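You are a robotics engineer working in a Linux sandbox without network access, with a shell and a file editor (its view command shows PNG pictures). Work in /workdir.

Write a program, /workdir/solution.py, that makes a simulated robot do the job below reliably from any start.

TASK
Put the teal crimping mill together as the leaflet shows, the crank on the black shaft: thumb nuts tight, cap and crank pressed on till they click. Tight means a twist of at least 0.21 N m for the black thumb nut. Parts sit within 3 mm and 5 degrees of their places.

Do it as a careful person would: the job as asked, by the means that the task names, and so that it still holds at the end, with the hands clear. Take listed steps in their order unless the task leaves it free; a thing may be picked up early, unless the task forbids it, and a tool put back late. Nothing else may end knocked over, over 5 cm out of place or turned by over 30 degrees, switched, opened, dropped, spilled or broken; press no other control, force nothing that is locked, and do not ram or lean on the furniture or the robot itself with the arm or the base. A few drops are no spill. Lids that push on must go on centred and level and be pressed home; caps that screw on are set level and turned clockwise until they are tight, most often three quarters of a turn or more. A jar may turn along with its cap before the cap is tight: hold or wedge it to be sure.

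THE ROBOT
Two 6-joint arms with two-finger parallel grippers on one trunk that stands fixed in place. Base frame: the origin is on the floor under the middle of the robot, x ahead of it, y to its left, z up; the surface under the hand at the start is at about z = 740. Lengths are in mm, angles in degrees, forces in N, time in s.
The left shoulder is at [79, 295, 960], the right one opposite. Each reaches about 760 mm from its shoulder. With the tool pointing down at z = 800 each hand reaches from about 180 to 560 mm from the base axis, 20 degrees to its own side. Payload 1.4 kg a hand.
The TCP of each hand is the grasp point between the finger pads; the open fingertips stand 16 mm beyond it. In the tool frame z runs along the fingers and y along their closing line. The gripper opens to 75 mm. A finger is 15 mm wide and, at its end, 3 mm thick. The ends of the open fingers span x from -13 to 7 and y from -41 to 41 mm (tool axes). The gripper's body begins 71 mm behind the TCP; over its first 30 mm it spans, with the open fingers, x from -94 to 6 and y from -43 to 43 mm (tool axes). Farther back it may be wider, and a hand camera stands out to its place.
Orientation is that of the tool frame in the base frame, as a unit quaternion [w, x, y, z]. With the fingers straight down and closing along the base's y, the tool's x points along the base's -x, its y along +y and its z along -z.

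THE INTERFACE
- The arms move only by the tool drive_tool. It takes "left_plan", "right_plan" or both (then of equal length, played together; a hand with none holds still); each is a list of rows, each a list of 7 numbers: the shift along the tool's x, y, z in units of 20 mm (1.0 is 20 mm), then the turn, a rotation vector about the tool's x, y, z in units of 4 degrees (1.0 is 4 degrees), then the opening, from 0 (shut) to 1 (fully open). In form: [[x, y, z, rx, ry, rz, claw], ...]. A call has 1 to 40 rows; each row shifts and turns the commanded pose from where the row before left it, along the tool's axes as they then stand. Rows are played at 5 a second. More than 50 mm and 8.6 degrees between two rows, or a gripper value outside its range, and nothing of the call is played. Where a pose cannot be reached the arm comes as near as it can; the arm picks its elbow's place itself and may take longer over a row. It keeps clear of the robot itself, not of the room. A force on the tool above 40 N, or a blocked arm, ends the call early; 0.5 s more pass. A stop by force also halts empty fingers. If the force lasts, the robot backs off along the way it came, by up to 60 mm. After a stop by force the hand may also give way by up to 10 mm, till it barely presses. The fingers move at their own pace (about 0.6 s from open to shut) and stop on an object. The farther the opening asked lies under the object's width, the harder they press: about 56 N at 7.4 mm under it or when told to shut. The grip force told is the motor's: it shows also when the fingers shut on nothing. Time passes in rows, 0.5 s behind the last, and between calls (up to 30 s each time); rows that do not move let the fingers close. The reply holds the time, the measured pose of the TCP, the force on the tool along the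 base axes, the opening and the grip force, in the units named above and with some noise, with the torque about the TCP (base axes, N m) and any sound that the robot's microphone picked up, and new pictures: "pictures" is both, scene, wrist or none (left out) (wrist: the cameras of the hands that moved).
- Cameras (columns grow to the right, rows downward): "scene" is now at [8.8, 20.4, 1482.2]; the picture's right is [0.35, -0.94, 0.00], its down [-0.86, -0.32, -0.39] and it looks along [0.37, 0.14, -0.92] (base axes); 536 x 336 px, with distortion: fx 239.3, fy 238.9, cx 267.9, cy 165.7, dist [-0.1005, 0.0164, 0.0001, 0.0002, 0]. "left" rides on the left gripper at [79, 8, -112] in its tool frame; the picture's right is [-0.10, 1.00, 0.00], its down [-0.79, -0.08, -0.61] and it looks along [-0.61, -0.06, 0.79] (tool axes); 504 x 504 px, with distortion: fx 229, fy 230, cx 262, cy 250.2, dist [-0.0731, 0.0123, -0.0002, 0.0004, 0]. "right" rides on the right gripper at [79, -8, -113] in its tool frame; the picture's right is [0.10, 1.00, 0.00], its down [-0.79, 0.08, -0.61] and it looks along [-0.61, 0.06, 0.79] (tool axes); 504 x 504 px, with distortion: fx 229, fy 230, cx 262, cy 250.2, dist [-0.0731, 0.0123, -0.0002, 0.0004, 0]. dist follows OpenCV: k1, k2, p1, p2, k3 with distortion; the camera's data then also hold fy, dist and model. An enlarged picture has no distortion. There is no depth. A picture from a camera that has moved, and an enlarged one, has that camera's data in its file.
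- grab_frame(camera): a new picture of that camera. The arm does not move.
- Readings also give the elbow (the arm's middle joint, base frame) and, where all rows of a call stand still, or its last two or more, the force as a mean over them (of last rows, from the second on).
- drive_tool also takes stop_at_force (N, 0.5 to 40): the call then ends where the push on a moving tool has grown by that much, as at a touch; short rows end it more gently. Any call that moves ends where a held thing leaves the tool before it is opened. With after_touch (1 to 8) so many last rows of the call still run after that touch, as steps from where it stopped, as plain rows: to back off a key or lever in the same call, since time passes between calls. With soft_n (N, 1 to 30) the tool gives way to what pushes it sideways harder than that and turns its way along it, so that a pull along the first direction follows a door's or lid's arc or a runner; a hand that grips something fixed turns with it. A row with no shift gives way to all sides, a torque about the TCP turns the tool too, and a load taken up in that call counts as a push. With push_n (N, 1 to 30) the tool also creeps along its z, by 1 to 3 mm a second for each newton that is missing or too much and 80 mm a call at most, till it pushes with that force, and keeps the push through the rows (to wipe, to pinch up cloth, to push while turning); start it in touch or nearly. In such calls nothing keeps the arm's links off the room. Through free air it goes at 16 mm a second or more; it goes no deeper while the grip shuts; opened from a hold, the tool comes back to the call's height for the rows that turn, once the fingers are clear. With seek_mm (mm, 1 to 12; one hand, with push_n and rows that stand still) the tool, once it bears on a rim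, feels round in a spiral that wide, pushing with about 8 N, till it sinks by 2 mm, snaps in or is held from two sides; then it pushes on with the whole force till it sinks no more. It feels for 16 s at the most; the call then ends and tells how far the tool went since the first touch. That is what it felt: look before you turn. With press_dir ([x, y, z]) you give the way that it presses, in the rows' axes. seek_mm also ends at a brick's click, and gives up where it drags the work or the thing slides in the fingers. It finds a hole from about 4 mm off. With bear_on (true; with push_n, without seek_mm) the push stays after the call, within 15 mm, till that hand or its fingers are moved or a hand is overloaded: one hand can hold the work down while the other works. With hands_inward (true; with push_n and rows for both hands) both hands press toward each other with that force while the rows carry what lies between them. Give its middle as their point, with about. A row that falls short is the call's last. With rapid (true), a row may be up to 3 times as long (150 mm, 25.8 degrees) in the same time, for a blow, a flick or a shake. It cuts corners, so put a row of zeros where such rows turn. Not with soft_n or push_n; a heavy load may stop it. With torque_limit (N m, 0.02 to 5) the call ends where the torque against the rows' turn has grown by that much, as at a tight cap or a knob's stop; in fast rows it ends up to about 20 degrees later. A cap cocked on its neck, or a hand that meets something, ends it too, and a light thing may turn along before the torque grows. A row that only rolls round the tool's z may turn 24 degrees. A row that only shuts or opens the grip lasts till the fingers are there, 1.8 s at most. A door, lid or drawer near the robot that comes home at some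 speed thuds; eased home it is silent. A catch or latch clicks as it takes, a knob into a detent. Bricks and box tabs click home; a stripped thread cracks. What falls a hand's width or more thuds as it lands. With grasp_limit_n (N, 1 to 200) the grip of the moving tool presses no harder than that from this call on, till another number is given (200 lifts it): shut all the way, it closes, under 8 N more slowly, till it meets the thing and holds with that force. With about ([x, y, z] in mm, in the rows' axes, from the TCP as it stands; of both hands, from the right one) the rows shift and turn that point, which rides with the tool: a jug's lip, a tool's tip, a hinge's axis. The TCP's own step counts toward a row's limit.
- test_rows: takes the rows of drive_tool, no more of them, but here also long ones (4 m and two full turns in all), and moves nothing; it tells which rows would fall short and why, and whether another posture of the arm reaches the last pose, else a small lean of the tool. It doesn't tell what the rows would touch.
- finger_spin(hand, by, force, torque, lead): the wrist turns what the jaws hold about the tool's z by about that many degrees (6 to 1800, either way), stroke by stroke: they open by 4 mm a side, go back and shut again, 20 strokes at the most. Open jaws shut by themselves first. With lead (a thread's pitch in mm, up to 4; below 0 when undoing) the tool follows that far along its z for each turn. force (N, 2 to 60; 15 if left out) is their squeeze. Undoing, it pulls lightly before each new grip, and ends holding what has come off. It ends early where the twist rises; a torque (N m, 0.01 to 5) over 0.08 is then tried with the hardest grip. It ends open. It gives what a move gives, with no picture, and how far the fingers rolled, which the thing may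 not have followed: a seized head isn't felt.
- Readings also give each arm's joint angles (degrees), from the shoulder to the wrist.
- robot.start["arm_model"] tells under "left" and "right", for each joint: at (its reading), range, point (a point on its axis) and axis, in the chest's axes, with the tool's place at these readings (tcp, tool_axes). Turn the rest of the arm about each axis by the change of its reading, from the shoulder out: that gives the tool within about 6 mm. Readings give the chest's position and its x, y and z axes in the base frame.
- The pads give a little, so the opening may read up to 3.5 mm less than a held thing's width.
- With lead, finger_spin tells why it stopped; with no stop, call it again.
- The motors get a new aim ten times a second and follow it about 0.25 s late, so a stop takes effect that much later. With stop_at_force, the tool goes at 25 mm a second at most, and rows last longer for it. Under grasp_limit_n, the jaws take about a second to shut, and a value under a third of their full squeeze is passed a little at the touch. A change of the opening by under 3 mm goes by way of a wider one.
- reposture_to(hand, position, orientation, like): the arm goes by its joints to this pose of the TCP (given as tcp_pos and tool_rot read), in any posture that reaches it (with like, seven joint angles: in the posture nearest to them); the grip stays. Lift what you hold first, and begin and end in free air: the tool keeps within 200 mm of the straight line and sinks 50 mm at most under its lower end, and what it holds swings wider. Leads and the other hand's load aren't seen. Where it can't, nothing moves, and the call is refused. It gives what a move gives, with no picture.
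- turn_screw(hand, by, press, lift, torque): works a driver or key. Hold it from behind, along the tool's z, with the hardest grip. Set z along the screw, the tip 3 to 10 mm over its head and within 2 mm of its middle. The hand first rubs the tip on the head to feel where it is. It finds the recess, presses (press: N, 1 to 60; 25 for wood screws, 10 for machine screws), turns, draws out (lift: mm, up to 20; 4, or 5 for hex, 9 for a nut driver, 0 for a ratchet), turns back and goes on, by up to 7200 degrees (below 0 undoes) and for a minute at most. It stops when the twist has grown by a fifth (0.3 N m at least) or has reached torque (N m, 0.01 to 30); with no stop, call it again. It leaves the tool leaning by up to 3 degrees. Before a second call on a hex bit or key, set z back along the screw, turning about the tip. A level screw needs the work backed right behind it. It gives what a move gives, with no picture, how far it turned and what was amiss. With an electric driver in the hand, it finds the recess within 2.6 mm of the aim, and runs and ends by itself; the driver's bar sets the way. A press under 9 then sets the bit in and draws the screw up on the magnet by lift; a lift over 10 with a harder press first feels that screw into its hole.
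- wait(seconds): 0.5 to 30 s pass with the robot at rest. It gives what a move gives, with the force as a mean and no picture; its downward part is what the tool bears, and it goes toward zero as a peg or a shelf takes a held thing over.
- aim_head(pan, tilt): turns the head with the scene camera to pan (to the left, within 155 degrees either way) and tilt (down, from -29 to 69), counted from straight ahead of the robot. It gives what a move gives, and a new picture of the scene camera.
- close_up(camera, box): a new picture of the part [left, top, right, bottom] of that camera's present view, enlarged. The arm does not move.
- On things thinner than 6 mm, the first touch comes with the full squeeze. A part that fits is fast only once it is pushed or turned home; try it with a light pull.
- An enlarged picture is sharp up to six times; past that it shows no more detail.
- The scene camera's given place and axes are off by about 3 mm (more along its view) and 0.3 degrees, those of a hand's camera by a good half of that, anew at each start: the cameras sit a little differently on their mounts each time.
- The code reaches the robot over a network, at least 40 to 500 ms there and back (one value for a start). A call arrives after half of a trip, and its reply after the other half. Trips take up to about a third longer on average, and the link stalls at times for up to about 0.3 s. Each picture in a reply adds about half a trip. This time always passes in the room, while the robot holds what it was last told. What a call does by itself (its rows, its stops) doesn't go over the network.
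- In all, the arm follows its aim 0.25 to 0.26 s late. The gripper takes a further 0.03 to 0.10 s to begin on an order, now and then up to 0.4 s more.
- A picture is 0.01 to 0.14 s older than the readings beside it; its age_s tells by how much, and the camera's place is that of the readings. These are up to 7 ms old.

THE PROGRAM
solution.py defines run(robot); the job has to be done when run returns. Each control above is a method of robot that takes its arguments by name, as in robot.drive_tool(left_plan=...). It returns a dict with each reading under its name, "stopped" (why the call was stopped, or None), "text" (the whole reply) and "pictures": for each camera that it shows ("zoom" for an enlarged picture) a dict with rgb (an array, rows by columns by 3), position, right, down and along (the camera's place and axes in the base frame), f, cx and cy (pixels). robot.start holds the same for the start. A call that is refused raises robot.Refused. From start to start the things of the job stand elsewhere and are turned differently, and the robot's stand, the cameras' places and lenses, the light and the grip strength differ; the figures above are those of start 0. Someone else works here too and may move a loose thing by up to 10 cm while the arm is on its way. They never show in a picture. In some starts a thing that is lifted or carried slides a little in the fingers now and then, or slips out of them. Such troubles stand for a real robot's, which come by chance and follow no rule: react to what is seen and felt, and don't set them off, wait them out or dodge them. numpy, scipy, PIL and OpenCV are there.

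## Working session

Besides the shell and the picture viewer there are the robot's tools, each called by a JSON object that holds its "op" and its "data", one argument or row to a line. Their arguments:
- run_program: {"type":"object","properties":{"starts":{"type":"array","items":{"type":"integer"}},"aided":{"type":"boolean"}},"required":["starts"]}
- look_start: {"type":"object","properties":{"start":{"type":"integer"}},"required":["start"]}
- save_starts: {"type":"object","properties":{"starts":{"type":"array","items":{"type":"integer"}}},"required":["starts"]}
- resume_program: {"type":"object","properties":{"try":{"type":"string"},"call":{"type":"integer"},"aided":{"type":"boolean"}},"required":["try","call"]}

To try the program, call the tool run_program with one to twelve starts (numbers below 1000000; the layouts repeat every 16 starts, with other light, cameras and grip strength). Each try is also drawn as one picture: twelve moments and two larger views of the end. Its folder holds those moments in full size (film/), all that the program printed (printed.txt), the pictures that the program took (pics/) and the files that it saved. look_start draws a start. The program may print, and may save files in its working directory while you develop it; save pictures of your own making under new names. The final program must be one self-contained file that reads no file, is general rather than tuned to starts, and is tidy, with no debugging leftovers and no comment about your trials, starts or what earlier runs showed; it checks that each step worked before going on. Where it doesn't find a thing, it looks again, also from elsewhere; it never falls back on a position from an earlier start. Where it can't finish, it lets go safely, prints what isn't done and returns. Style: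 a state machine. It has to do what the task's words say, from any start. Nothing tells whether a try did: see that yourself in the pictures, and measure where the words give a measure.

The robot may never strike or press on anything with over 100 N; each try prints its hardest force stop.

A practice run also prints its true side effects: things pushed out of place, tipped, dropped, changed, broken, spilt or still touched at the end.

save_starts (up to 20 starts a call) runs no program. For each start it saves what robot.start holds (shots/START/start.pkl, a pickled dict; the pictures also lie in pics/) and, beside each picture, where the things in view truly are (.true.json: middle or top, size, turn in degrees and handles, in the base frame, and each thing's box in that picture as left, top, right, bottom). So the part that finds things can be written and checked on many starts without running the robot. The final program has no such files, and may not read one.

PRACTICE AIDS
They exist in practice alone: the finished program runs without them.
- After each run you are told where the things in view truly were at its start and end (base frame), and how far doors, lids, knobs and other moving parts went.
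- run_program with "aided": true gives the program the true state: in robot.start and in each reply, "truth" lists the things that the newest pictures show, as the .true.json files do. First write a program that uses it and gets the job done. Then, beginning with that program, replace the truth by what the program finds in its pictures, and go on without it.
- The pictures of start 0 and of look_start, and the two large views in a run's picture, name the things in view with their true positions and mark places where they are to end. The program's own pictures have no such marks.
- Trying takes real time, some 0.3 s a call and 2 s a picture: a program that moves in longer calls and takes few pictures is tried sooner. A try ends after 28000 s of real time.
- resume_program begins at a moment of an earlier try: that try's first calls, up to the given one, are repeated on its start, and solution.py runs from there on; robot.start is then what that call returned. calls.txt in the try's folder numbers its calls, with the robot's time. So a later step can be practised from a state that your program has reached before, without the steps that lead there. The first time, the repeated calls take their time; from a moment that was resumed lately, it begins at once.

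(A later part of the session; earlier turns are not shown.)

```bash
cd /workdir; cat dev/src/a*.py dev/src/b*.py dev/src/c*.py
```

```text
"""Assemble the teal crimping mill with two arms, guided by the head and hand cameras."""
import math

import cv2
import numpy as np
from scipy.ndimage import gaussian_filter1d
from scipy.spatial.transform import Rotation

# ---------------------------------------------------------------- geometry

BENCH = 740.0
UP = np.array([0.0, 0.0, 1.0])


def unit(v):
    v = np.asarray(v, float)
    return v / (np.linalg.norm(v, axis=-1, keepdims=True) + 1e-12)


def frame(rot=None, pos=(0, 0, 0)):
    pose = np.eye(4)
    if rot is not None:
        pose[:3, :3] = rot
    pose[:3, 3] = pos
    return pose


def shift(x=0.0, y=0.0, z=0.0):
    return frame(None, (x, y, z))


def rotation(vec):
    """Rotation matrix of a rotation vector given in degrees."""
    return cv2.Rodrigues(np.radians(np.asarray(vec, float)))[0]


def turn(x=0.0, y=0.0, z=0.0):
    return frame(rotation((x, y, z)))


def rotvec(rot):
    return Rotation.from_matrix(rot[:3, :3]).as_rotvec(degrees=True)


def inverse(pose):
    return frame(pose[:3, :3].T, -pose[:3, :3].T @ pose[:3, 3])


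def apply(pose, points):
    return np.asarray(points, float) @ pose[:3, :3].T + pose[:3, 3]


def nudged(pose, step):
    """The pose shifted by step[:3] and turned about its own origin by step[3:], in the outer axes."""
    return frame(rotation(step[3:6]) @ pose[:3, :3], pose[:3, 3] + step[:3])


def difference(a, b):
    """The step that takes pose b to pose a."""
    return np.r_[a[:3, 3] - b[:3, 3], rotvec(a[:3, :3] @ b[:3, :3].T)]


def steps(a, b, length, degrees):
    """Poses from after a up to b, no farther apart than the length and the degrees."""
    step = difference(b, a)
    count = int(max(np.linalg.norm(step[:3]) / length, np.linalg.norm(step[3:]) / degrees)) + 1
    return [nudged(a, step * (k + 1) / count) for k in range(count)]


def nearest_rotation(matrix):
    u, _, v = np.linalg.svd(matrix)
    return u @ v


def angle(a, b):
    return math.degrees(math.acos(np.clip(unit(a) @ unit(b), -1, 1)))


def heading(vec):
    return math.degrees(math.atan2(vec[1], vec[0]))


def wrap(degrees):
    return (degrees + 180) % 360 - 180


def tool_pose(pos, yaw=0.0, tilt=0.0):
    """Fingers down, leaning by tilt toward the heading yaw, with the closing line level."""
    return shift(*pos) @ turn(z=yaw) @ turn(y=180 - tilt)


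# -------------------------------------------------------------- kinematics

class Kinematics:
    """Closed-form model of one arm: swing, shoulder, elbow, wrist pitch, wrist yaw, roll."""

    JOINTS = [0, 1, 3, 4, 5, 6]
    STRAIGHT = np.array([0, 0, 90, 0, 90, 0.0])

    def __init__(self, model, chest):
        self.points = apply(chest, np.array(model["point"])[self.JOINTS])
        self.axes = unit(np.array(model["axis"])[self.JOINTS]) @ chest[:3, :3].T
        self.at = np.array(model["at"])[self.JOINTS]
        self.tool = chest @ frame(nearest_rotation(np.array(model["tool_axes"]).T), model["tcp"])
        self.low, self.high = np.array(model["range"])[self.JOINTS].T
        tool, axes, points = self.chain(self.STRAIGHT)
        self.side = -np.sign(axes[0][2])
        self.base = np.r_[points[0][:2], points[1][2]]
        self.offset = points[1][0] - points[0][0]
        self.upper = points[2][2] - points[1][2]
        self.fore = (points[3] - points[2])[[0, 2]]
        self.link = points[4][0] - points[3][0]
        self.wrist = apply(inverse(tool), [points[4][0], points[5][1], points[5][2]])

    def chain(self, q):
        """Tool pose, joint axes and a point on each axis."""
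        rot, pos, axes, points = np.eye(3), np.zeros(3), [], []
        for point, axis, change in zip(self.points, self.axes, q - self.at):
            axes.append(rot @ axis)
            points.append(rot @ point + pos)
            step = rotation(axis * change)
            pos = pos + rot @ (point - step @ point)
            rot = rot @ step
        return frame(rot, pos) @ self.tool, np.array(axes), np.array(points)

    def forward(self, q):
        return self.chain(q)[0]

    def solve(self, poses):
        """Joint angles for tool poses, with the elbow and wrist-pitch points; NaN out of reach."""
        x, z = poses[..., :3, 0], poses[..., :3, 2]
        wrist = poses[..., :3, :3] @ self.wrist + poses[..., :3, 3] - self.base
        swing = np.arctan2(wrist[..., 1], wrist[..., 0])
        out = np.stack([np.cos(swing), np.sin(swing), 0 * swing], -1)
        across = np.cross(UP, out)
        pitch = np.arctan2(-z[..., 2], (z * out).sum(-1))
        yaw = np.arcsin(np.clip((z * across).sum(-1), -1, 1))
        normal = np.sin(pitch)[..., None] * out + np.cos(pitch)[..., None] * UP
        roll = np.arctan2((np.cross(-normal, x) * z).sum(-1), -(normal * x).sum(-1))
        r = np.hypot(wrist[..., 0], wrist[..., 1]) - self.offset - self.link * np.cos(pitch)
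        h = wrist[..., 2] + self.link * np.sin(pitch)
        span, fore = np.hypot(r, h), np.hypot(*self.fore)
        with np.errstate(invalid="ignore"):
            lean = np.arctan2(r, h) - np.arccos((span ** 2 + self.upper ** 2 - fore ** 2) / (2 * span * self.upper))
        er, eh = self.upper * np.sin(lean), self.upper * np.cos(lean)
        dip = np.arctan2(eh - h, r - er) + math.atan2(self.fore[1], self.fore[0])
        q = np.stack([-self.side * swing, lean, dip - lean, pitch - dip, self.side * yaw, -self.side * roll], -1)
        elbow = self.base + out * (er + self.offset)[..., None] + UP * eh[..., None]
        knuckle = self.base + out * (r + self.offset)[..., None] + UP * h[..., None]
        return np.degrees(q) + self.STRAIGHT, elbow, knuckle

    def margin(self, q):
        """Degrees left to the nearest end of a joint or to the stretched elbow."""
        room = np.minimum(q - self.low, self.high - q)
        room[..., 2] = np.minimum(room[..., 2], (q[..., 2] - 22) / 2)
        return np.nan_to_num(room.min(-1), nan=-99)


# ------------------------------------------------------------------ shapes

def segment(a, b, outward, count):
    """Rows of point, tangent and outward direction along a straight edge."""
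    a, b = np.asarray(a, float), np.asarray(b, float)
    along = (np.arange(count) + 0.5)[:, None] / count
    return np.c_[a + (b - a) * along, np.tile(np.r_[unit(b - a), outward], (count, 1))]


def circle(centre, radius, count):
    turns = (np.arange(count) + 0.5) * 2 * np.pi / count
    out = np.c_[np.cos(turns), np.sin(turns), 0 * turns]
    return np.c_[np.asarray(centre) + radius * out, np.cross(UP, out), out]


class Drum:
    """An upright cylinder or blunt cone; slack tells how far flutes or teeth stand out of it and sink into it."""

    def __init__(self, paint, radius, low, high, at=(0, 0), top=None, slack=0.0, rims=(True, True)):
        self.paint, self.low, self.high, self.slack, self.rims = paint, low, high, slack, rims
        self.radii = (radius, radius if top is None else top)
        self.at = np.array(at, float)
        levels = np.linspace(low, high, int(4 + (high - low) / 10))[1:-1]
        self.core = np.vstack([circle([*at, z], 0.7 * min(self.radii), 6)[:, :3] for z in levels])

    def edges(self, eye):
        rows = []
        toward = eye[:2] - self.at
        for radius, z, shown in zip(self.radii, (self.low, self.high), self.rims):
            if shown:
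                rows.append(circle([*self.at, z], radius, int(12 + radius * (1.4 + 4 * min(self.slack, 0.7)))))
        spread = math.acos(min(1, np.mean(self.radii) / np.linalg.norm(toward)))
        for side in (-1, 1):
            bearing = math.atan2(toward[1], toward[0]) + side * spread
            out = np.array([math.cos(bearing), math.sin(bearing), 0])
            ends = [np.r_[self.at, z] + out * (r + 0.8 * self.slack) for r, z in zip(self.radii, (self.low, self.high))]
            rows.append(segment(*ends, out, int(2 + (self.high - self.low) / 5)))
        return np.vstack(rows)

    def hides(self, points, eye):
        ray, start = eye - points, points[:, :2] - self.at
        a, b = (ray[:, :2] ** 2).sum(1) + 1e-12, (start * ray[:, :2]).sum(1)
        root = b * b - a * ((start ** 2).sum(1) - (min(self.radii) - 0.1) ** 2)
        half = np.sqrt(np.maximum(root, 0))
        lid = (np.array([[self.low + 0.1], [self.high - 0.1]]) - points[:, 2]) / (ray[:, 2] + 1e-9)
        enter = np.maximum(np.maximum((-b - half) / a, lid.min(0)), 0)
        return (root > 0) & (enter < np.minimum(np.minimum((half - b) / a, lid.max(0)), 1))

    def distance(self, points):
        side = np.linalg.norm(points[..., :2] - self.at, axis=-1) - max(self.radii) - self.slack
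        lid = np.maximum(self.low - points[..., 2], points[..., 2] - self.high)
        return np.minimum(np.maximum(side, lid), 0) + np.hypot(np.maximum(side, 0), np.maximum(lid, 0))


class Bore:
    """The rim of a hole in a face that looks up (facing 1) or down (facing -1)."""

    slack, core = 0.0, np.zeros((0, 3))

    def __init__(self, paint, radius, z, at=(0, 0), facing=1):
        self.paint, self.radius, self.centre, self.facing = paint, radius, np.r_[at, z], facing

    def edges(self, eye):
        rows = circle(self.centre, self.radius, int(12 + 1.4 * self.radius))
        rows[:, 6:] *= -1
        return rows if (eye[2] - self.centre[2]) * self.facing > 0 else rows[:0]

    def hides(self, points, eye):
        return np.zeros(len(points), bool)

    def distance(self, points):
        return np.full(points.shape[:-1], np.inf)


class Wire(Bore):
    """A straight edge alone, with the way out of the material."""

    def __init__(self, paint, start, end, outward, count):
        self.paint, self.rows = paint, segment(start, end, unit(outward), count)

    def edges(self, eye):
        return self.rows


class Convex:
    """The points that lie behind every one of the planes; used to tell what is hidden."""

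    def __init__(self, normals, offsets):
        self.normals, self.offsets = np.asarray(normals, float), np.asarray(offsets, float)

    def hides(self, points, eye):
        depth = self.offsets - 0.1 - points @ self.normals.T
        rate = (eye - points) @ self.normals.T + 1e-9
        enter = np.where(rate < 0, depth / rate, 0).max(1)
        return np.maximum(enter, 0) < np.where(rate > 0, depth / rate, 1).min(1)


class Block(Convex):
    """A box; its edges are left out within trim of the corners."""

    def __init__(self, paint, low, high, trim=1.0, slack=0.0):
        self.paint, self.trim, self.slack = paint, trim, slack
        self.low, self.high = np.array(low, float), np.array(high, float)
        super().__init__(np.r_[np.eye(3), -np.eye(3)], np.r_[self.high, -self.low])
        ticks = [np.linspace(a + 2, b - 2, int(1 + (b - a) / 12)) for a, b in zip(low[:2], high[:2])]
        self.core = np.array([(x, y, (low[2] + high[2]) / 2) for x in ticks[0] for y in ticks[1]])

    def edges(self, eye):
        rows, middle, half = [], (self.low + self.high) / 2, (self.high - self.low) / 2
        for axis in np.flatnonzero(half > self.trim + 2):
            for signs in ((1, 1), (1, -1), (-1, 1), (-1, -1)):
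                out = np.insert(np.array(signs, float), axis, 0)
                reach = np.eye(3)[axis] * (half[axis] - self.trim)
                centre = middle + out * half
                rows.append(segment(centre - reach, centre + reach, unit(out), int(2 + half[axis] / 4)))
        return np.vstack(rows)

    def distance(self, points):
        gap = np.maximum(self.low - points, points - self.high)
        return np.minimum(gap.max(-1), 0) + np.linalg.norm(np.maximum(gap, 0), axis=-1)


class Moved:
    """A solid at another place in the frame of its body."""

    def __init__(self, solid, offset):
        self.solid, self.offset = solid, np.array(offset, float)
        self.paint, self.slack, self.core = solid.paint, math.hypot(solid.slack, 0.3), solid.core + offset

    def edges(self, eye):
        return self.solid.edges(eye - self.offset) + np.r_[self.offset, np.zeros(6)]

    def hides(self, points, eye):
        return self.solid.hides(points - self.offset, eye - self.offset)


def hidden(bodies, points, eye):
    """Which points the (solids, pose) bodies hide from the eye."""
    result = np.zeros(len(points), bool)
    for solids, pose in bodies:
        back = inverse(pose)
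        local, local_eye = apply(back, points), apply(back, eye)
        for solid in solids:
            result |= solid.hides(local, local_eye)
    return result


# ------------------------------------------------------------------ vision

def ramp(value, zero, one):
    return np.clip((value - zero) / (one - zero), 0, 1)


def paint_map(rgb, paint):
    """How well each colour suits the paint, from 0 to 1."""
    r, g, b = rgb[..., 0] + 3.0, rgb[..., 1] + 3.0, rgb[..., 2] + 3.0
    bright = np.maximum(np.maximum(r, g), b)
    grey = np.minimum(np.minimum(r, g), b) / bright
    if paint == "teal":
        return ramp(np.minimum(g, b) / r, 1.1, 1.35) * ramp(g / b, 0.65, 0.8)
    if paint == "brass":
        return ramp(b / g, 0.56, 0.42) * ramp(g / r, 0.5, 0.6) * ramp(g / r, 2.2, 1.6)
    if paint == "red":
        return ramp(g / r, 0.54, 0.42) * ramp(b / g, 1.6, 1.3) * ramp(b / g, 0.5, 0.65)
    if paint == "brown":
        return ramp(g / r, 0.38, 0.48) * ramp(g / r, 0.85, 0.7) * ramp(bright, 170, 130) * ramp(b / g, 0.5, 0.65)
    if paint == "wood":
        return ramp(b / r, 0.68, 0.56) * ramp(g / r, 0.55, 0.64) * ramp(g / r, 0.95, 0.87)
    if paint == "black":
        return ramp(bright, 105, 70) * ramp(grey, 0.5, 0.7)
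    return ramp(bright, 35, 60) * ramp(grey, 0.45, 0.6)


class View:
    """A picture with its lens, the place of its camera and what stands in front of the scene."""

    def __init__(self, picture):
        self.rgb = picture["rgb"].astype(np.float32)
        self.size = np.array(self.rgb.shape[1::-1])
        self.focal = np.array([picture["f"], picture.get("fy", picture["f"])])
        self.centre = np.array([picture["cx"], picture["cy"]]) - 0.5
        self.dist = np.array(picture.get("dist", np.zeros(5)), float)
        axes = np.array([picture["right"], picture["down"], picture["along"]]).T
        self.pose = frame(nearest_rotation(axes), picture["position"])
        self.screens = []
        self.bare = np.zeros(self.rgb.shape[:2], np.float32)
        self.masked = np.zeros(self.rgb.shape[:2], bool)
        self.blurs = {}

    @property
    def eye(self):
        return self.pose[:3, 3]

    def project(self, points):
        local = apply(inverse(self.pose), points)
        depth = np.maximum(local[..., 2], 1e-3)
        x, y = local[..., 0] / depth, local[..., 1] / depth
        r, k = np.minimum(x * x + y * y, 4), self.dist
        gain = 1 + r * (k[0] + r * k[1])
        return np.stack([x * gain + 2 * k[2] * x * y + k[3] * (r + 2 * x * x),
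                         y * gain + 2 * k[3] * x * y + k[2] * (r + 2 * y * y)], -1) * self.focal + self.centre

    def shows(self, points, bodies=()):
        """Which points lie in the picture with nothing known in front of them."""
        pixels = self.project(points)
        inside = np.clip(pixels, 2, self.size - 3)
        column, row = inside.astype(int).T
        return (inside == pixels).all(1) & ~self.masked[row, column] & ~hidden([*bodies, *self.screens], points, self.eye)

    def sample(self, pixels, blur=0.6):
        blur = round(2 ** (round(2 * math.log2(max(blur, 0.5))) / 2), 2)
        if blur not in self.blurs:
            self.blurs[blur] = cv2.GaussianBlur(self.rgb, (0, 0), blur)
        return cv2.remap(self.blurs[blur], pixels.astype(np.float32), None, cv2.INTER_LINEAR,
                         borderMode=cv2.BORDER_REPLICATE)


def contrast(a, b):
    """Strength of the edge between two colours, from 0 to 1; hue counts more than shade."""
    step, both = a - b, a + b + 20
    length = np.sqrt(np.einsum("...i,...i", both, both))
    shade = np.einsum("...i,...i", step, both) / length
    hue = np.maximum(np.einsum("...i,...i", step, step) - shade ** 2, 0)
    strength = np.sqrt(0.5 * shade ** 2 + 12 * hue) / (0.29 * length + 15)
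    return strength / (strength + 0.3)


class Outline:
    """The visible edge points of a body in a view, and how they move with a small step of the body."""

    def __init__(self, view, solids, pose, others):
        eye = apply(inverse(pose), view.eye)
        rows = [solid.edges(eye) for solid in solids]
        owner = np.concatenate([np.full(len(r), i) for i, r in enumerate(rows)])
        rows = np.vstack(rows)
        points = apply(pose, rows[:, :3])
        keep = view.shows(points, [(solids, pose), *others])
        rows, owner, points = rows[keep], owner[keep], points[keep]
        self.count, self.owner, self.points = len(rows), owner, points
        self.pixels = view.project(points)
        lever = points - pose[:3, 3]
        moves = [np.tile(e, (self.count, 1)) for e in np.eye(3)]
        moves += [np.cross(e, lever) * math.radians(1) for e in np.eye(3)]
        self.motion = np.stack([(view.project(points + 0.1 * m) - self.pixels) * 10 for m in moves], -1)
        tangent = unit(np.einsum("nij,nj->ni", self.motion[..., :3], rows[:, 3:6] @ pose[:3, :3].T))
        outward = np.einsum("nij,nj->ni", self.motion[..., :3], rows[:, 6:] @ pose[:3, :3].T)
        self.tangent = tangent
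        self.normal = tangent[:, ::-1] * [1, -1]
        self.normal *= np.where((self.normal * outward).sum(1) < 0, -1, 1)[:, None]
        self.slope = np.einsum("ni,nij->nj", self.normal, self.motion)
        self.scale = view.focal[0] / np.linalg.norm(points - view.eye, axis=1)
        self.slack = np.array([solids[i].slack for i in owner]) * (self.normal * outward).sum(1)
        self.paints = np.array([solids[i].paint for i in owner])

    def suits(self, colours):
        """Weight of edge points, by the colour found just inside them."""
        weight = np.empty(colours.shape[:-1], np.float32)
        for paint in set(self.paints):
            weight[..., self.paints == paint] = paint_map(colours[..., self.paints == paint, :], paint)
        return 0.15 + 0.85 * weight

    def scores(self, view, steps, reach):
        """Mean edge evidence along the outline for each of the steps."""
        pixels = self.pixels + (steps @ self.motion.reshape(-1, 6).T).reshape(len(steps), -1, 2)
        offset = self.normal * np.hypot(reach, self.slack)[:, None]
        inner, outer = view.sample(pixels - offset, reach / 2), view.sample(pixels + offset, reach / 2)
        deeper = view.sample(pixels - offset - 1.5 * self.normal, reach / 2)
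        return (contrast(inner, outer) * self.suits(deeper)).mean(1)

    def snap(self, view, reach):
        """Offset of the nearest clear edge along each normal, in pixels, and its strength."""
        span = reach + self.slack.max(initial=0)
        offsets = np.arange(-math.ceil(span) - 2, math.ceil(span) + 2.1, 0.5)
        pixels = self.pixels + offsets[:, None, None] * self.normal
        profile = sum(view.sample(pixels + k * self.tangent) for k in (-1, 0, 1)) / 3
        gradient = np.linalg.norm(profile[3:-1] - profile[1:-3], axis=-1)
        strength = contrast(profile[:-4], profile[4:]) * self.suits(view.sample(pixels[:-4] - 1.5 * self.normal))
        peak = (gradient[1:-1] >= gradient[2:]) & (gradient[1:-1] >= gradient[:-2])
        near = np.exp(-0.5 * (offsets[3:-3, None] / (reach + self.slack)) ** 2)
        best, index = np.argmax(strength[1:-1] * peak * near, 0) + 1, np.arange(self.count)
        a, b, c = (gradient[best + k, index] for k in (-1, 0, 1))
        fine = np.clip(0.25 * (a - c) / (a - 2 * b + c - 1e-6), -0.25, 0.25)
        return offsets[2:-2][best] + fine, strength[best, index] * peak[best - 1, index]


def filled(view, solids, pose, steps):
    """For each small step of a body, how well the picture shows its paints where the body would be."""
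    points = apply(pose, np.vstack([solid.core for solid in solids]))
    paints = np.concatenate([np.full(len(solid.core), solid.paint) for solid in solids])
    moved = points + steps[:, None, :3] + np.cross(np.radians(steps[:, None, 3:]), points - pose[:3, 3])
    pixels = view.project(moved).astype(np.float32)
    colours, weight = view.sample(pixels, 1.0), 1 - cv2.remap(view.bare, pixels, None, cv2.INTER_NEAREST)
    for paint in set(paints):
        weight[:, paints == paint] *= paint_map(colours[:, paints == paint], paint)
    shown = view.shows(points)
    return (weight * shown).sum(1) / max(shown.sum(), 1)


class Fit:
    """Where a body was seen: pose, what the pictures tell about it, and the share of edges found."""

    def __init__(self, pose, information=None, support=0.0, count=0):
        self.pose, self.support, self.count = pose, support, count
        self.information = np.zeros((6, 6)) if information is None else information


def spread(*sigmas):
    """Prior of a pose as a matrix whose columns are steps of one standard deviation."""
    return np.diag(np.array(sigmas, float))


def search(view, solids, pose, prior, others, tries):
    """Coarse to fine random search for the step within the prior that lays the outline on edges."""
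    random = np.random.default_rng(1)
    size = prior.shape[1]
    mean, root = np.zeros(size), np.eye(size) * 1.3
    for stage in range(9):
        outline = Outline(view, solids, nudged(pose, prior @ mean), others)
        if outline.count < 8:
            break
        stray = math.sqrt(((outline.slope @ prior @ root) ** 2).sum(1).mean())
        if stray < 0.7:
            break
        count = tries if stage == 0 else tries // 3
        draws = random.standard_normal((count, size)) @ root.T
        draws[0] = 0
        reach = np.clip(0.35 * stray, 1.2, max(1.2, 3 * np.median(outline.scale)))
        score = outline.scores(view, draws @ prior.T, reach) - 0.002 * ((mean + draws) ** 2).sum(1)
        best = draws[np.argsort(-score)[:4 + 3 * size]]
        weight = np.log(len(best) + 0.5) - np.log(np.arange(len(best)) + 1)
        weight /= weight.sum()
        middle = weight @ best
        scatter = (best - middle).T * weight @ (best - middle)
        mean, root = mean + middle, np.linalg.cholesky(1.2 * scatter + 0.1 * root @ root.T)
    return mean


def align(views, solids, pose, prior, others=(), tries=1200):
    """Fit a body's outline to the edges in the views, starting from a pose with a prior."""
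    state = search(views[0], solids, pose, prior, others, tries) if tries else np.zeros(prior.shape[1])
    for reach in (3.0, 2.5, 2.0, 1.5, 1.5):
        slopes, offsets, noises, strengths = [], [], [], []
        for view in views:
            outline = Outline(view, solids, nudged(pose, prior @ state), others)
            if outline.count >= 4:
                offset, strength = outline.snap(view, reach)
                slopes.append(outline.slope)
                offsets.append(offset)
                strengths.append(strength)
                noises.append(np.hypot(np.hypot(reach / 4, 0.05 * outline.scale), 0.7 * outline.slack))
        if not slopes:
            return Fit(pose)
        slope, offset, noise, strength = (np.concatenate(v) for v in (slopes, offsets, noises, strengths))
        step, design = np.zeros(len(state)), slope @ prior
        for _ in range(4):
            miss = (offset - design @ step) / noise
            weight = 0.25 * ramp(strength, 0.08, 0.4) / noise ** 2 / (1 + miss ** 2 / 2)
            step = np.linalg.solve(design.T * weight @ design + np.eye(len(state)),
                                   design.T @ (weight * offset) - state)
        state = state + step
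    found = (np.abs(miss) < 2) & (strength > 0.15)
    return Fit(nudged(pose, prior @ state), slope.T * weight @ slope, found.mean(), len(found))
```

```bash
cd /workdir; cat dev/src/d*.py dev/src/e*.py
```

```text
# ------------------------------------------------------------------- parts

ROLLER_Y, POST_Y = 15.0, 64.0
BASE_TOP, POST_TOP, STUD_TOP, BRIDGE_TOP, BUSH_SEAT = 16.0, 87.0, 107.0, 95.0, 8.0


class Kind:
    """A kind of part: its solids, the ways it can rest on the bench and its symmetry about z."""

    def __init__(self, name, paint, solids, rests, symmetry=0, radius=10.0):
        self.name, self.paint, self.solids, self.symmetry, self.radius = name, paint, solids, symmetry, radius
        eyes = [np.array([x, y, 500.0]) for x, y in ((500, 0), (0, 500))]
        self.points = np.vstack([solid.edges(eye)[:, :3] for solid in solids for eye in eyes])
        self.middle = self.mark = (self.points.min(0) + self.points.max(0)) / 2
        self.size = np.linalg.norm(self.points - self.middle, axis=1).max()
        self.rests = [self.resting(turn(*rest)) for rest in rests]

    def resting(self, pose):
        """The pose shifted to lie on the plane z = 0 with its middle over the origin."""
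        return shift(*-apply(pose, self.middle)[:2], -apply(pose, self.points)[:, 2].min()) @ pose

    def lowest(self, pose):
        return apply(pose, self.points)[:, 2].min()

    def squared(self, pose):
        """A round part's pose, spun about its axis so that its x axis is level."""
        if self.symmetry or abs(pose[2, 2]) > 0.95:
            return pose
        return pose @ turn(z=-math.degrees(math.atan2(pose[2, 0], pose[2, 1])))

    def yaws(self, rest, step):
        """The turns about the vertical that make this rest look different."""
        period = self.symmetry if abs(rest[2, 2]) > 0.99 else 360
        return np.arange(0, max(period, 1), step)


def bored(paint, radius, height, at=(0, 0)):
    return [Bore(paint, radius, height, at), Bore(paint, radius, 0, at, facing=-1)]


def roller(paint, length):
    return [Drum("grey", 14.25, 18, 78.2, slack=0.5), Drum(paint, 2.65, 0, 2, top=4, rims=(True, False)),
            Drum(paint, 4, 2, 18, rims=(False, False)), Drum(paint, 4, 78.2, length - 2, rims=(False, False)),
            Drum(paint, 4, length - 2, length, top=2.65, rims=(False, True))]


UPRIGHT, FLIPPED, LYING = (0, 0, 0), (180, 0, 0), (90, 0, 0)
MILL = Kind("base", "teal", [
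    Block("teal", (-40.1, -85, 0.1), (40.1, 85, 15.8), trim=3), Block("teal", (-12.3, -105.5, 0), (12.3, 105.5, 2.7)),
    *(solid for side in (-1, 1) for solid in (
        Bore("teal", 7.45, BASE_TOP, (0, side * ROLLER_Y)), Drum("grey", 8.94, BASE_TOP, POST_TOP, (0, side * POST_Y)),
        Drum("grey", 3.9, POST_TOP, STUD_TOP - 1.5, (0, side * POST_Y), rims=(True, False)),
        Drum("grey", 3.9, STUD_TOP - 1.5, STUD_TOP, (0, side * POST_Y), top=2.95, rims=(False, True))))], [UPRIGHT], 180, 45)
BUSH = Kind("brass bush", "brass", [
    Drum("brass", 11, 8, 17.45), Drum("brass", 11, 17.45, 18, top=10.45, rims=(False, True)),
    Drum("brass", 7.1, 0, 8, rims=(True, False)), *bored("brass", 4.3, 18)], [UPRIGHT, FLIPPED, LYING])
SILVER = Kind("silver shafted roller", "grey", roller("grey", 111.7), [LYING], radius=16)
BLACK = Kind("black shafted roller", "black", roller("black", 121), [UPRIGHT, LYING], radius=9)
BLACK.rests[0], BLACK.mark = shift(z=8), np.array([0, 0, 100.0])
BRIDGE = Kind("bridge bar", "teal", [
    Block("teal", (-16, -78.6, 0.1), (16, 78.6, 8), trim=3.5),
    *(rim for y in (-POST_Y, -ROLLER_Y, ROLLER_Y, POST_Y) for rim in bored("teal", 4.66, 8, (0, y)))],
    [UPRIGHT, UPRIGHT], 180, 45)
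BRIDGE.rests[0] = shift(z=18)
NUT = Kind("thumb nut", "black", [
    Drum("black", 13.6, 5.15, 16, slack=0.6), Drum("black", 7.7, 0, 5.15, rims=(True, False)),
    *bored("black", 4.37, 16)], [UPRIGHT, FLIPPED, LYING], radius=13)
GEAR = Kind("gear", "grey", [
    Drum("grey", 14.7, 0, 6, slack=0.9), Drum("grey", 8.96, 6, 15.52), *bored("grey", 4.37, 15.92)],
    [UPRIGHT, FLIPPED, (118, 0, 0)], radius=13)
CAP = Kind("shaft cap", "red", [
    Drum("red", 7.97, 0.25, 11.2), Drum("red", 7.97, 11.2, 12.85, top=6, rims=(False, True)),
    Bore("red", 4.3, 0, facing=-1)], [UPRIGHT, FLIPPED, LYING], radius=8)
CRANK = Kind("crank", "red", [
    Drum("red", 9, 0, 18, rims=(True, False)), Block("red", (-8, -7.7, 18), (52, 7.7, 23), trim=2, slack=0.4),
    Drum("brown", 6.1, 23, 33, (44, 0), top=9, rims=(False, False), slack=0.3),
    Drum("brown", 9.1, 33, 48, (44, 0), top=8.3, rims=(False, True), slack=0.5), Bore("red", 4.3, 0, facing=-1)],
    [LYING, (-90, 0, 0)], 360, 22)


class Part:
    """One part: where it is believed to be, and how well that is known."""

    def __init__(self, kind, pose=None):
        self.kind, self.pose, self.fitted = kind, pose, False

    @property
    def body(self):
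        return self.kind.solids, self.pose

    @property
    def middle(self):
        return apply(self.pose, self.kind.middle)


# ------------------------------------------------------------------ survey

WORK_AREA = np.array([[x, y, BENCH] for x in (150, 690) for y in (-480, 480)])
BENCH_COLOUR = np.array([190.0, 182.0, 155.0])


def stitch(tiles):
    """One large picture from enlarged pictures of the same view."""
    focal = min(tile["f"] for tile in tiles)
    spans = np.array([(np.array([[1, 1], tile["rgb"].shape[1::-1]]) - 1 - [tile["cx"], tile["cy"]]) * focal / tile["f"]
                      for tile in tiles])
    low = spans[:, 0].min(0) + 14
    width, height = (spans[:, 1].max(0) - 14 - low).astype(int)
    rgb = np.zeros((height, width, 3), np.uint8)
    for tile, span in zip(tiles, spans):
        warp = np.c_[np.eye(2) * focal / tile["f"], span[0] - low]
        cv2.warpAffine(tile["rgb"], warp, (width, height), rgb, cv2.INTER_LINEAR, cv2.BORDER_TRANSPARENT)
    return {**tiles[0], "rgb": rgb, "f": focal, "cx": -low[0], "cy": -low[1]}


def disc(radius):
    return cv2.getStructuringElement(cv2.MORPH_ELLIPSE, (2 * radius + 1, 2 * radius + 1))


def likeness(view, kind, fit, others):
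    """How much the picture looks like this kind of part at the fitted pose, from 0 to 1."""
    outline, still = Outline(view, kind.solids, fit.pose, others), np.zeros((1, 6))
    if outline.count < 25:
        return 0.0
    edges = outline.scores(view, still, max(1.5, 0.5 * np.median(outline.scale)))[0]
    return math.sqrt(fit.support * edges) * (0.4 + 0.6 * filled(view, kind.solids, fit.pose, still)[0])


def best_fit(view, kind, poses, prior, others, keep=3):
    """The best fit among guesses of a part's pose, as (likeness, pose)."""
    random, ranked = np.random.default_rng(1), []
    for pose in poses:
        outline = Outline(view, kind.solids, pose, others)
        if outline.count >= 12:
            steps = random.standard_normal((300, prior.shape[1])) @ prior.T
            reach = max(1.5, (1 + kind.radius / 15) * np.median(outline.scale))
            scores = outline.scores(view, steps, reach) + 0.6 * filled(view, kind.solids, pose, steps)
            ranked.append((scores.max(), nudged(pose, steps[scores.argmax()])))
    fits = [align([view], kind.solids, pose, prior * 0.5, others, tries=600)
            for _, pose in sorted(ranked, key=lambda entry: -entry[0])[:keep]]
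    return max(((likeness(view, kind, fit, others), fit.pose) for fit in fits),
               key=lambda entry: entry[0], default=(0.0, None))


class Survey:
    """The bench as the head camera sees it: where the parts are, what is free and what else stands there."""

    CELL = 4.0

    def __init__(self, picture):
        self.view = view = View(picture)
        middle = view.rgb[view.size[1] // 5:-view.size[1] // 5, view.size[0] // 4:-view.size[0] // 4]
        view.rgb *= BENCH_COLOUR / np.median(middle.reshape(-1, 3), 0)
        self.rgb = rgb = cv2.GaussianBlur(view.rgb, (0, 0), 1.2)
        edges = sum(contrast(np.roll(rgb, 2, axis), np.roll(rgb, -2, axis)) ** 2 for axis in (0, 1)) ** 0.5
        self.edges = edges
        shade = rgb.sum(-1) / BENCH_COLOUR.sum()
        tint = np.linalg.norm(rgb / (shade[..., None] + 0.01) - BENCH_COLOUR, axis=-1)
        plain = cv2.morphologyEx(np.uint8((edges < 0.3) & (tint < 22) & (shade > 0.4)), cv2.MORPH_OPEN, disc(5))
        _, labels, stats, _ = cv2.connectedComponentsWithStats(plain, connectivity=4)
        self.bare = view.bare = np.float32(labels == 1 + stats[1:, cv2.CC_STAT_AREA].argmax())
        dark = np.uint8((shade < 0.6) & (labels == 0) & (paint_map(rgb, "teal") < 0.9))
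        _, bands = cv2.connectedComponents(cv2.morphologyEx(dark, cv2.MORPH_OPEN, np.ones((9, 201))))
        view.masked = cv2.dilate(np.uint8(np.isin(bands, bands[-1]) & (bands > 0)), disc(2)) > 0
        self.inland = cv2.distanceTransform(np.uint8(1 - self.bare), cv2.DIST_L2, 3)

    def ground(self, pixel, height):
        view = self.view
        ray = view.pose[:3, :3] @ np.r_[(pixel - view.centre) / view.focal, 1]
        return view.eye + ray * (height - view.eye[2]) / ray[2]

    def covered(self, bodies, border):
        """The pixels that show any of the bodies."""
        mask = np.zeros(self.bare.shape, np.uint8)
        for solids, pose in bodies:
            for solid in solids:
                points = solid.edges(apply(inverse(pose), self.view.eye))[:, :3]
                if len(points):
                    cv2.fillConvexPoly(mask, cv2.convexHull(np.int32(self.view.project(apply(pose, points)))), 1)
        return cv2.dilate(mask, disc(border)) > 0

    def seeds(self, kind, others, count):
        evidence = paint_map(self.rgb, kind.paint) * (1 - self.bare) * ~self.covered(others, 3)
        if kind.paint == "grey":
            evidence = evidence * self.edges * (1 - paint_map(self.rgb, "wood"))
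        evidence = np.float32(evidence * ~self.view.masked)
        blobs = cv2.GaussianBlur(evidence, (0, 0), 0.9 * kind.radius)
        blobs -= cv2.GaussianBlur(evidence, (0, 0), 2.2 * kind.radius)
        rows, columns = np.nonzero((blobs >= cv2.dilate(blobs, np.ones((15, 15)))) & (blobs > 0.01))
        order = np.argsort(-(blobs / (1 + (self.inland / (15 + 1.5 * kind.radius)) ** 4))[rows, columns])[:count]
        return np.c_[columns, rows][order]

    def stands_free(self, kind, pose, others):
        """Loose parts lie on the open bench; a match in the midst of other things counts for less."""
        whole = 0.3 + 0.7 * self.view.shows(apply(pose, kind.points)).mean()
        if kind in (MILL, BRIDGE, BLACK):
            return whole
        ring = self.covered([(kind.solids, pose)], 22) & ~self.covered([(kind.solids, pose), *others], 9)
        ring &= ~self.view.masked
        inside = self.rgb[self.covered([(kind.solids, pose)], 1)]
        gaudy = paint_map(inside, "brass").sum() / (1 + len(inside)) if kind.paint == "grey" else 0
        free = 0.6 + 0.4 * ramp(self.bare[ring].sum() / (1 + ring.sum()), 0.25, 0.7)
        return whole * free * ramp(gaudy, 0.15, 0.02)

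    def set_down(self, kind, pose, rests):
        """The pose levelled like the nearest rest and slid along the line of sight to that rest's height."""
        rest = max(rests, key=lambda rest: rest[2, :3] @ pose[2, :3])
        level = turn(z=rotvec(pose @ inverse(rest))[2]) @ rest
        middle, height = apply(pose, kind.middle), BENCH + apply(rest, kind.middle)[2]
        pixel = self.view.project(middle)
        if kind is CRANK and self.wooden(pixel) > 0.2:
            height += 8
        return shift(*(self.ground(pixel, height) - apply(level, kind.middle))) @ level

    def wooden(self, pixel):
        column, row = np.clip(pixel, 40, self.view.size - 40).astype(int)
        return paint_map(self.rgb[row - 40:row + 40, column - 40:column + 40], "wood").mean()

    def find(self, kind, others, rests):
        """Fits of this kind of part, the best first, as (score, pose)."""
        found, large = [], kind.radius > 15
        prior = spread(9, 9, 2, 0.5, 0.5, 7) if large else spread(3.5, 3.5, 1, 0.5, 0.5, 7)
        if kind is CRANK:
            prior = spread(8, 8, 5, 3, 3, 8)
        for pixel in self.seeds(kind, others, 3 if kind.paint == "teal" else 6):
            poses = [shift(z=BENCH) @ turn(z=yaw) @ rest for rest in rests for yaw in kind.yaws(rest, 20)]
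            marks = [apply(pose, kind.mark) for pose in poses]
            poses = [shift(*(self.ground(pixel, mark[2]) - mark)) @ pose for pose, mark in zip(poses, marks)]
            score, pose = best_fit(self.view, kind, poses, prior, others)
            if pose is not None:
                found.append((score * self.stands_free(kind, pose, others), self.set_down(kind, pose, rests)))
        return sorted(found, key=lambda entry: -entry[0])
```

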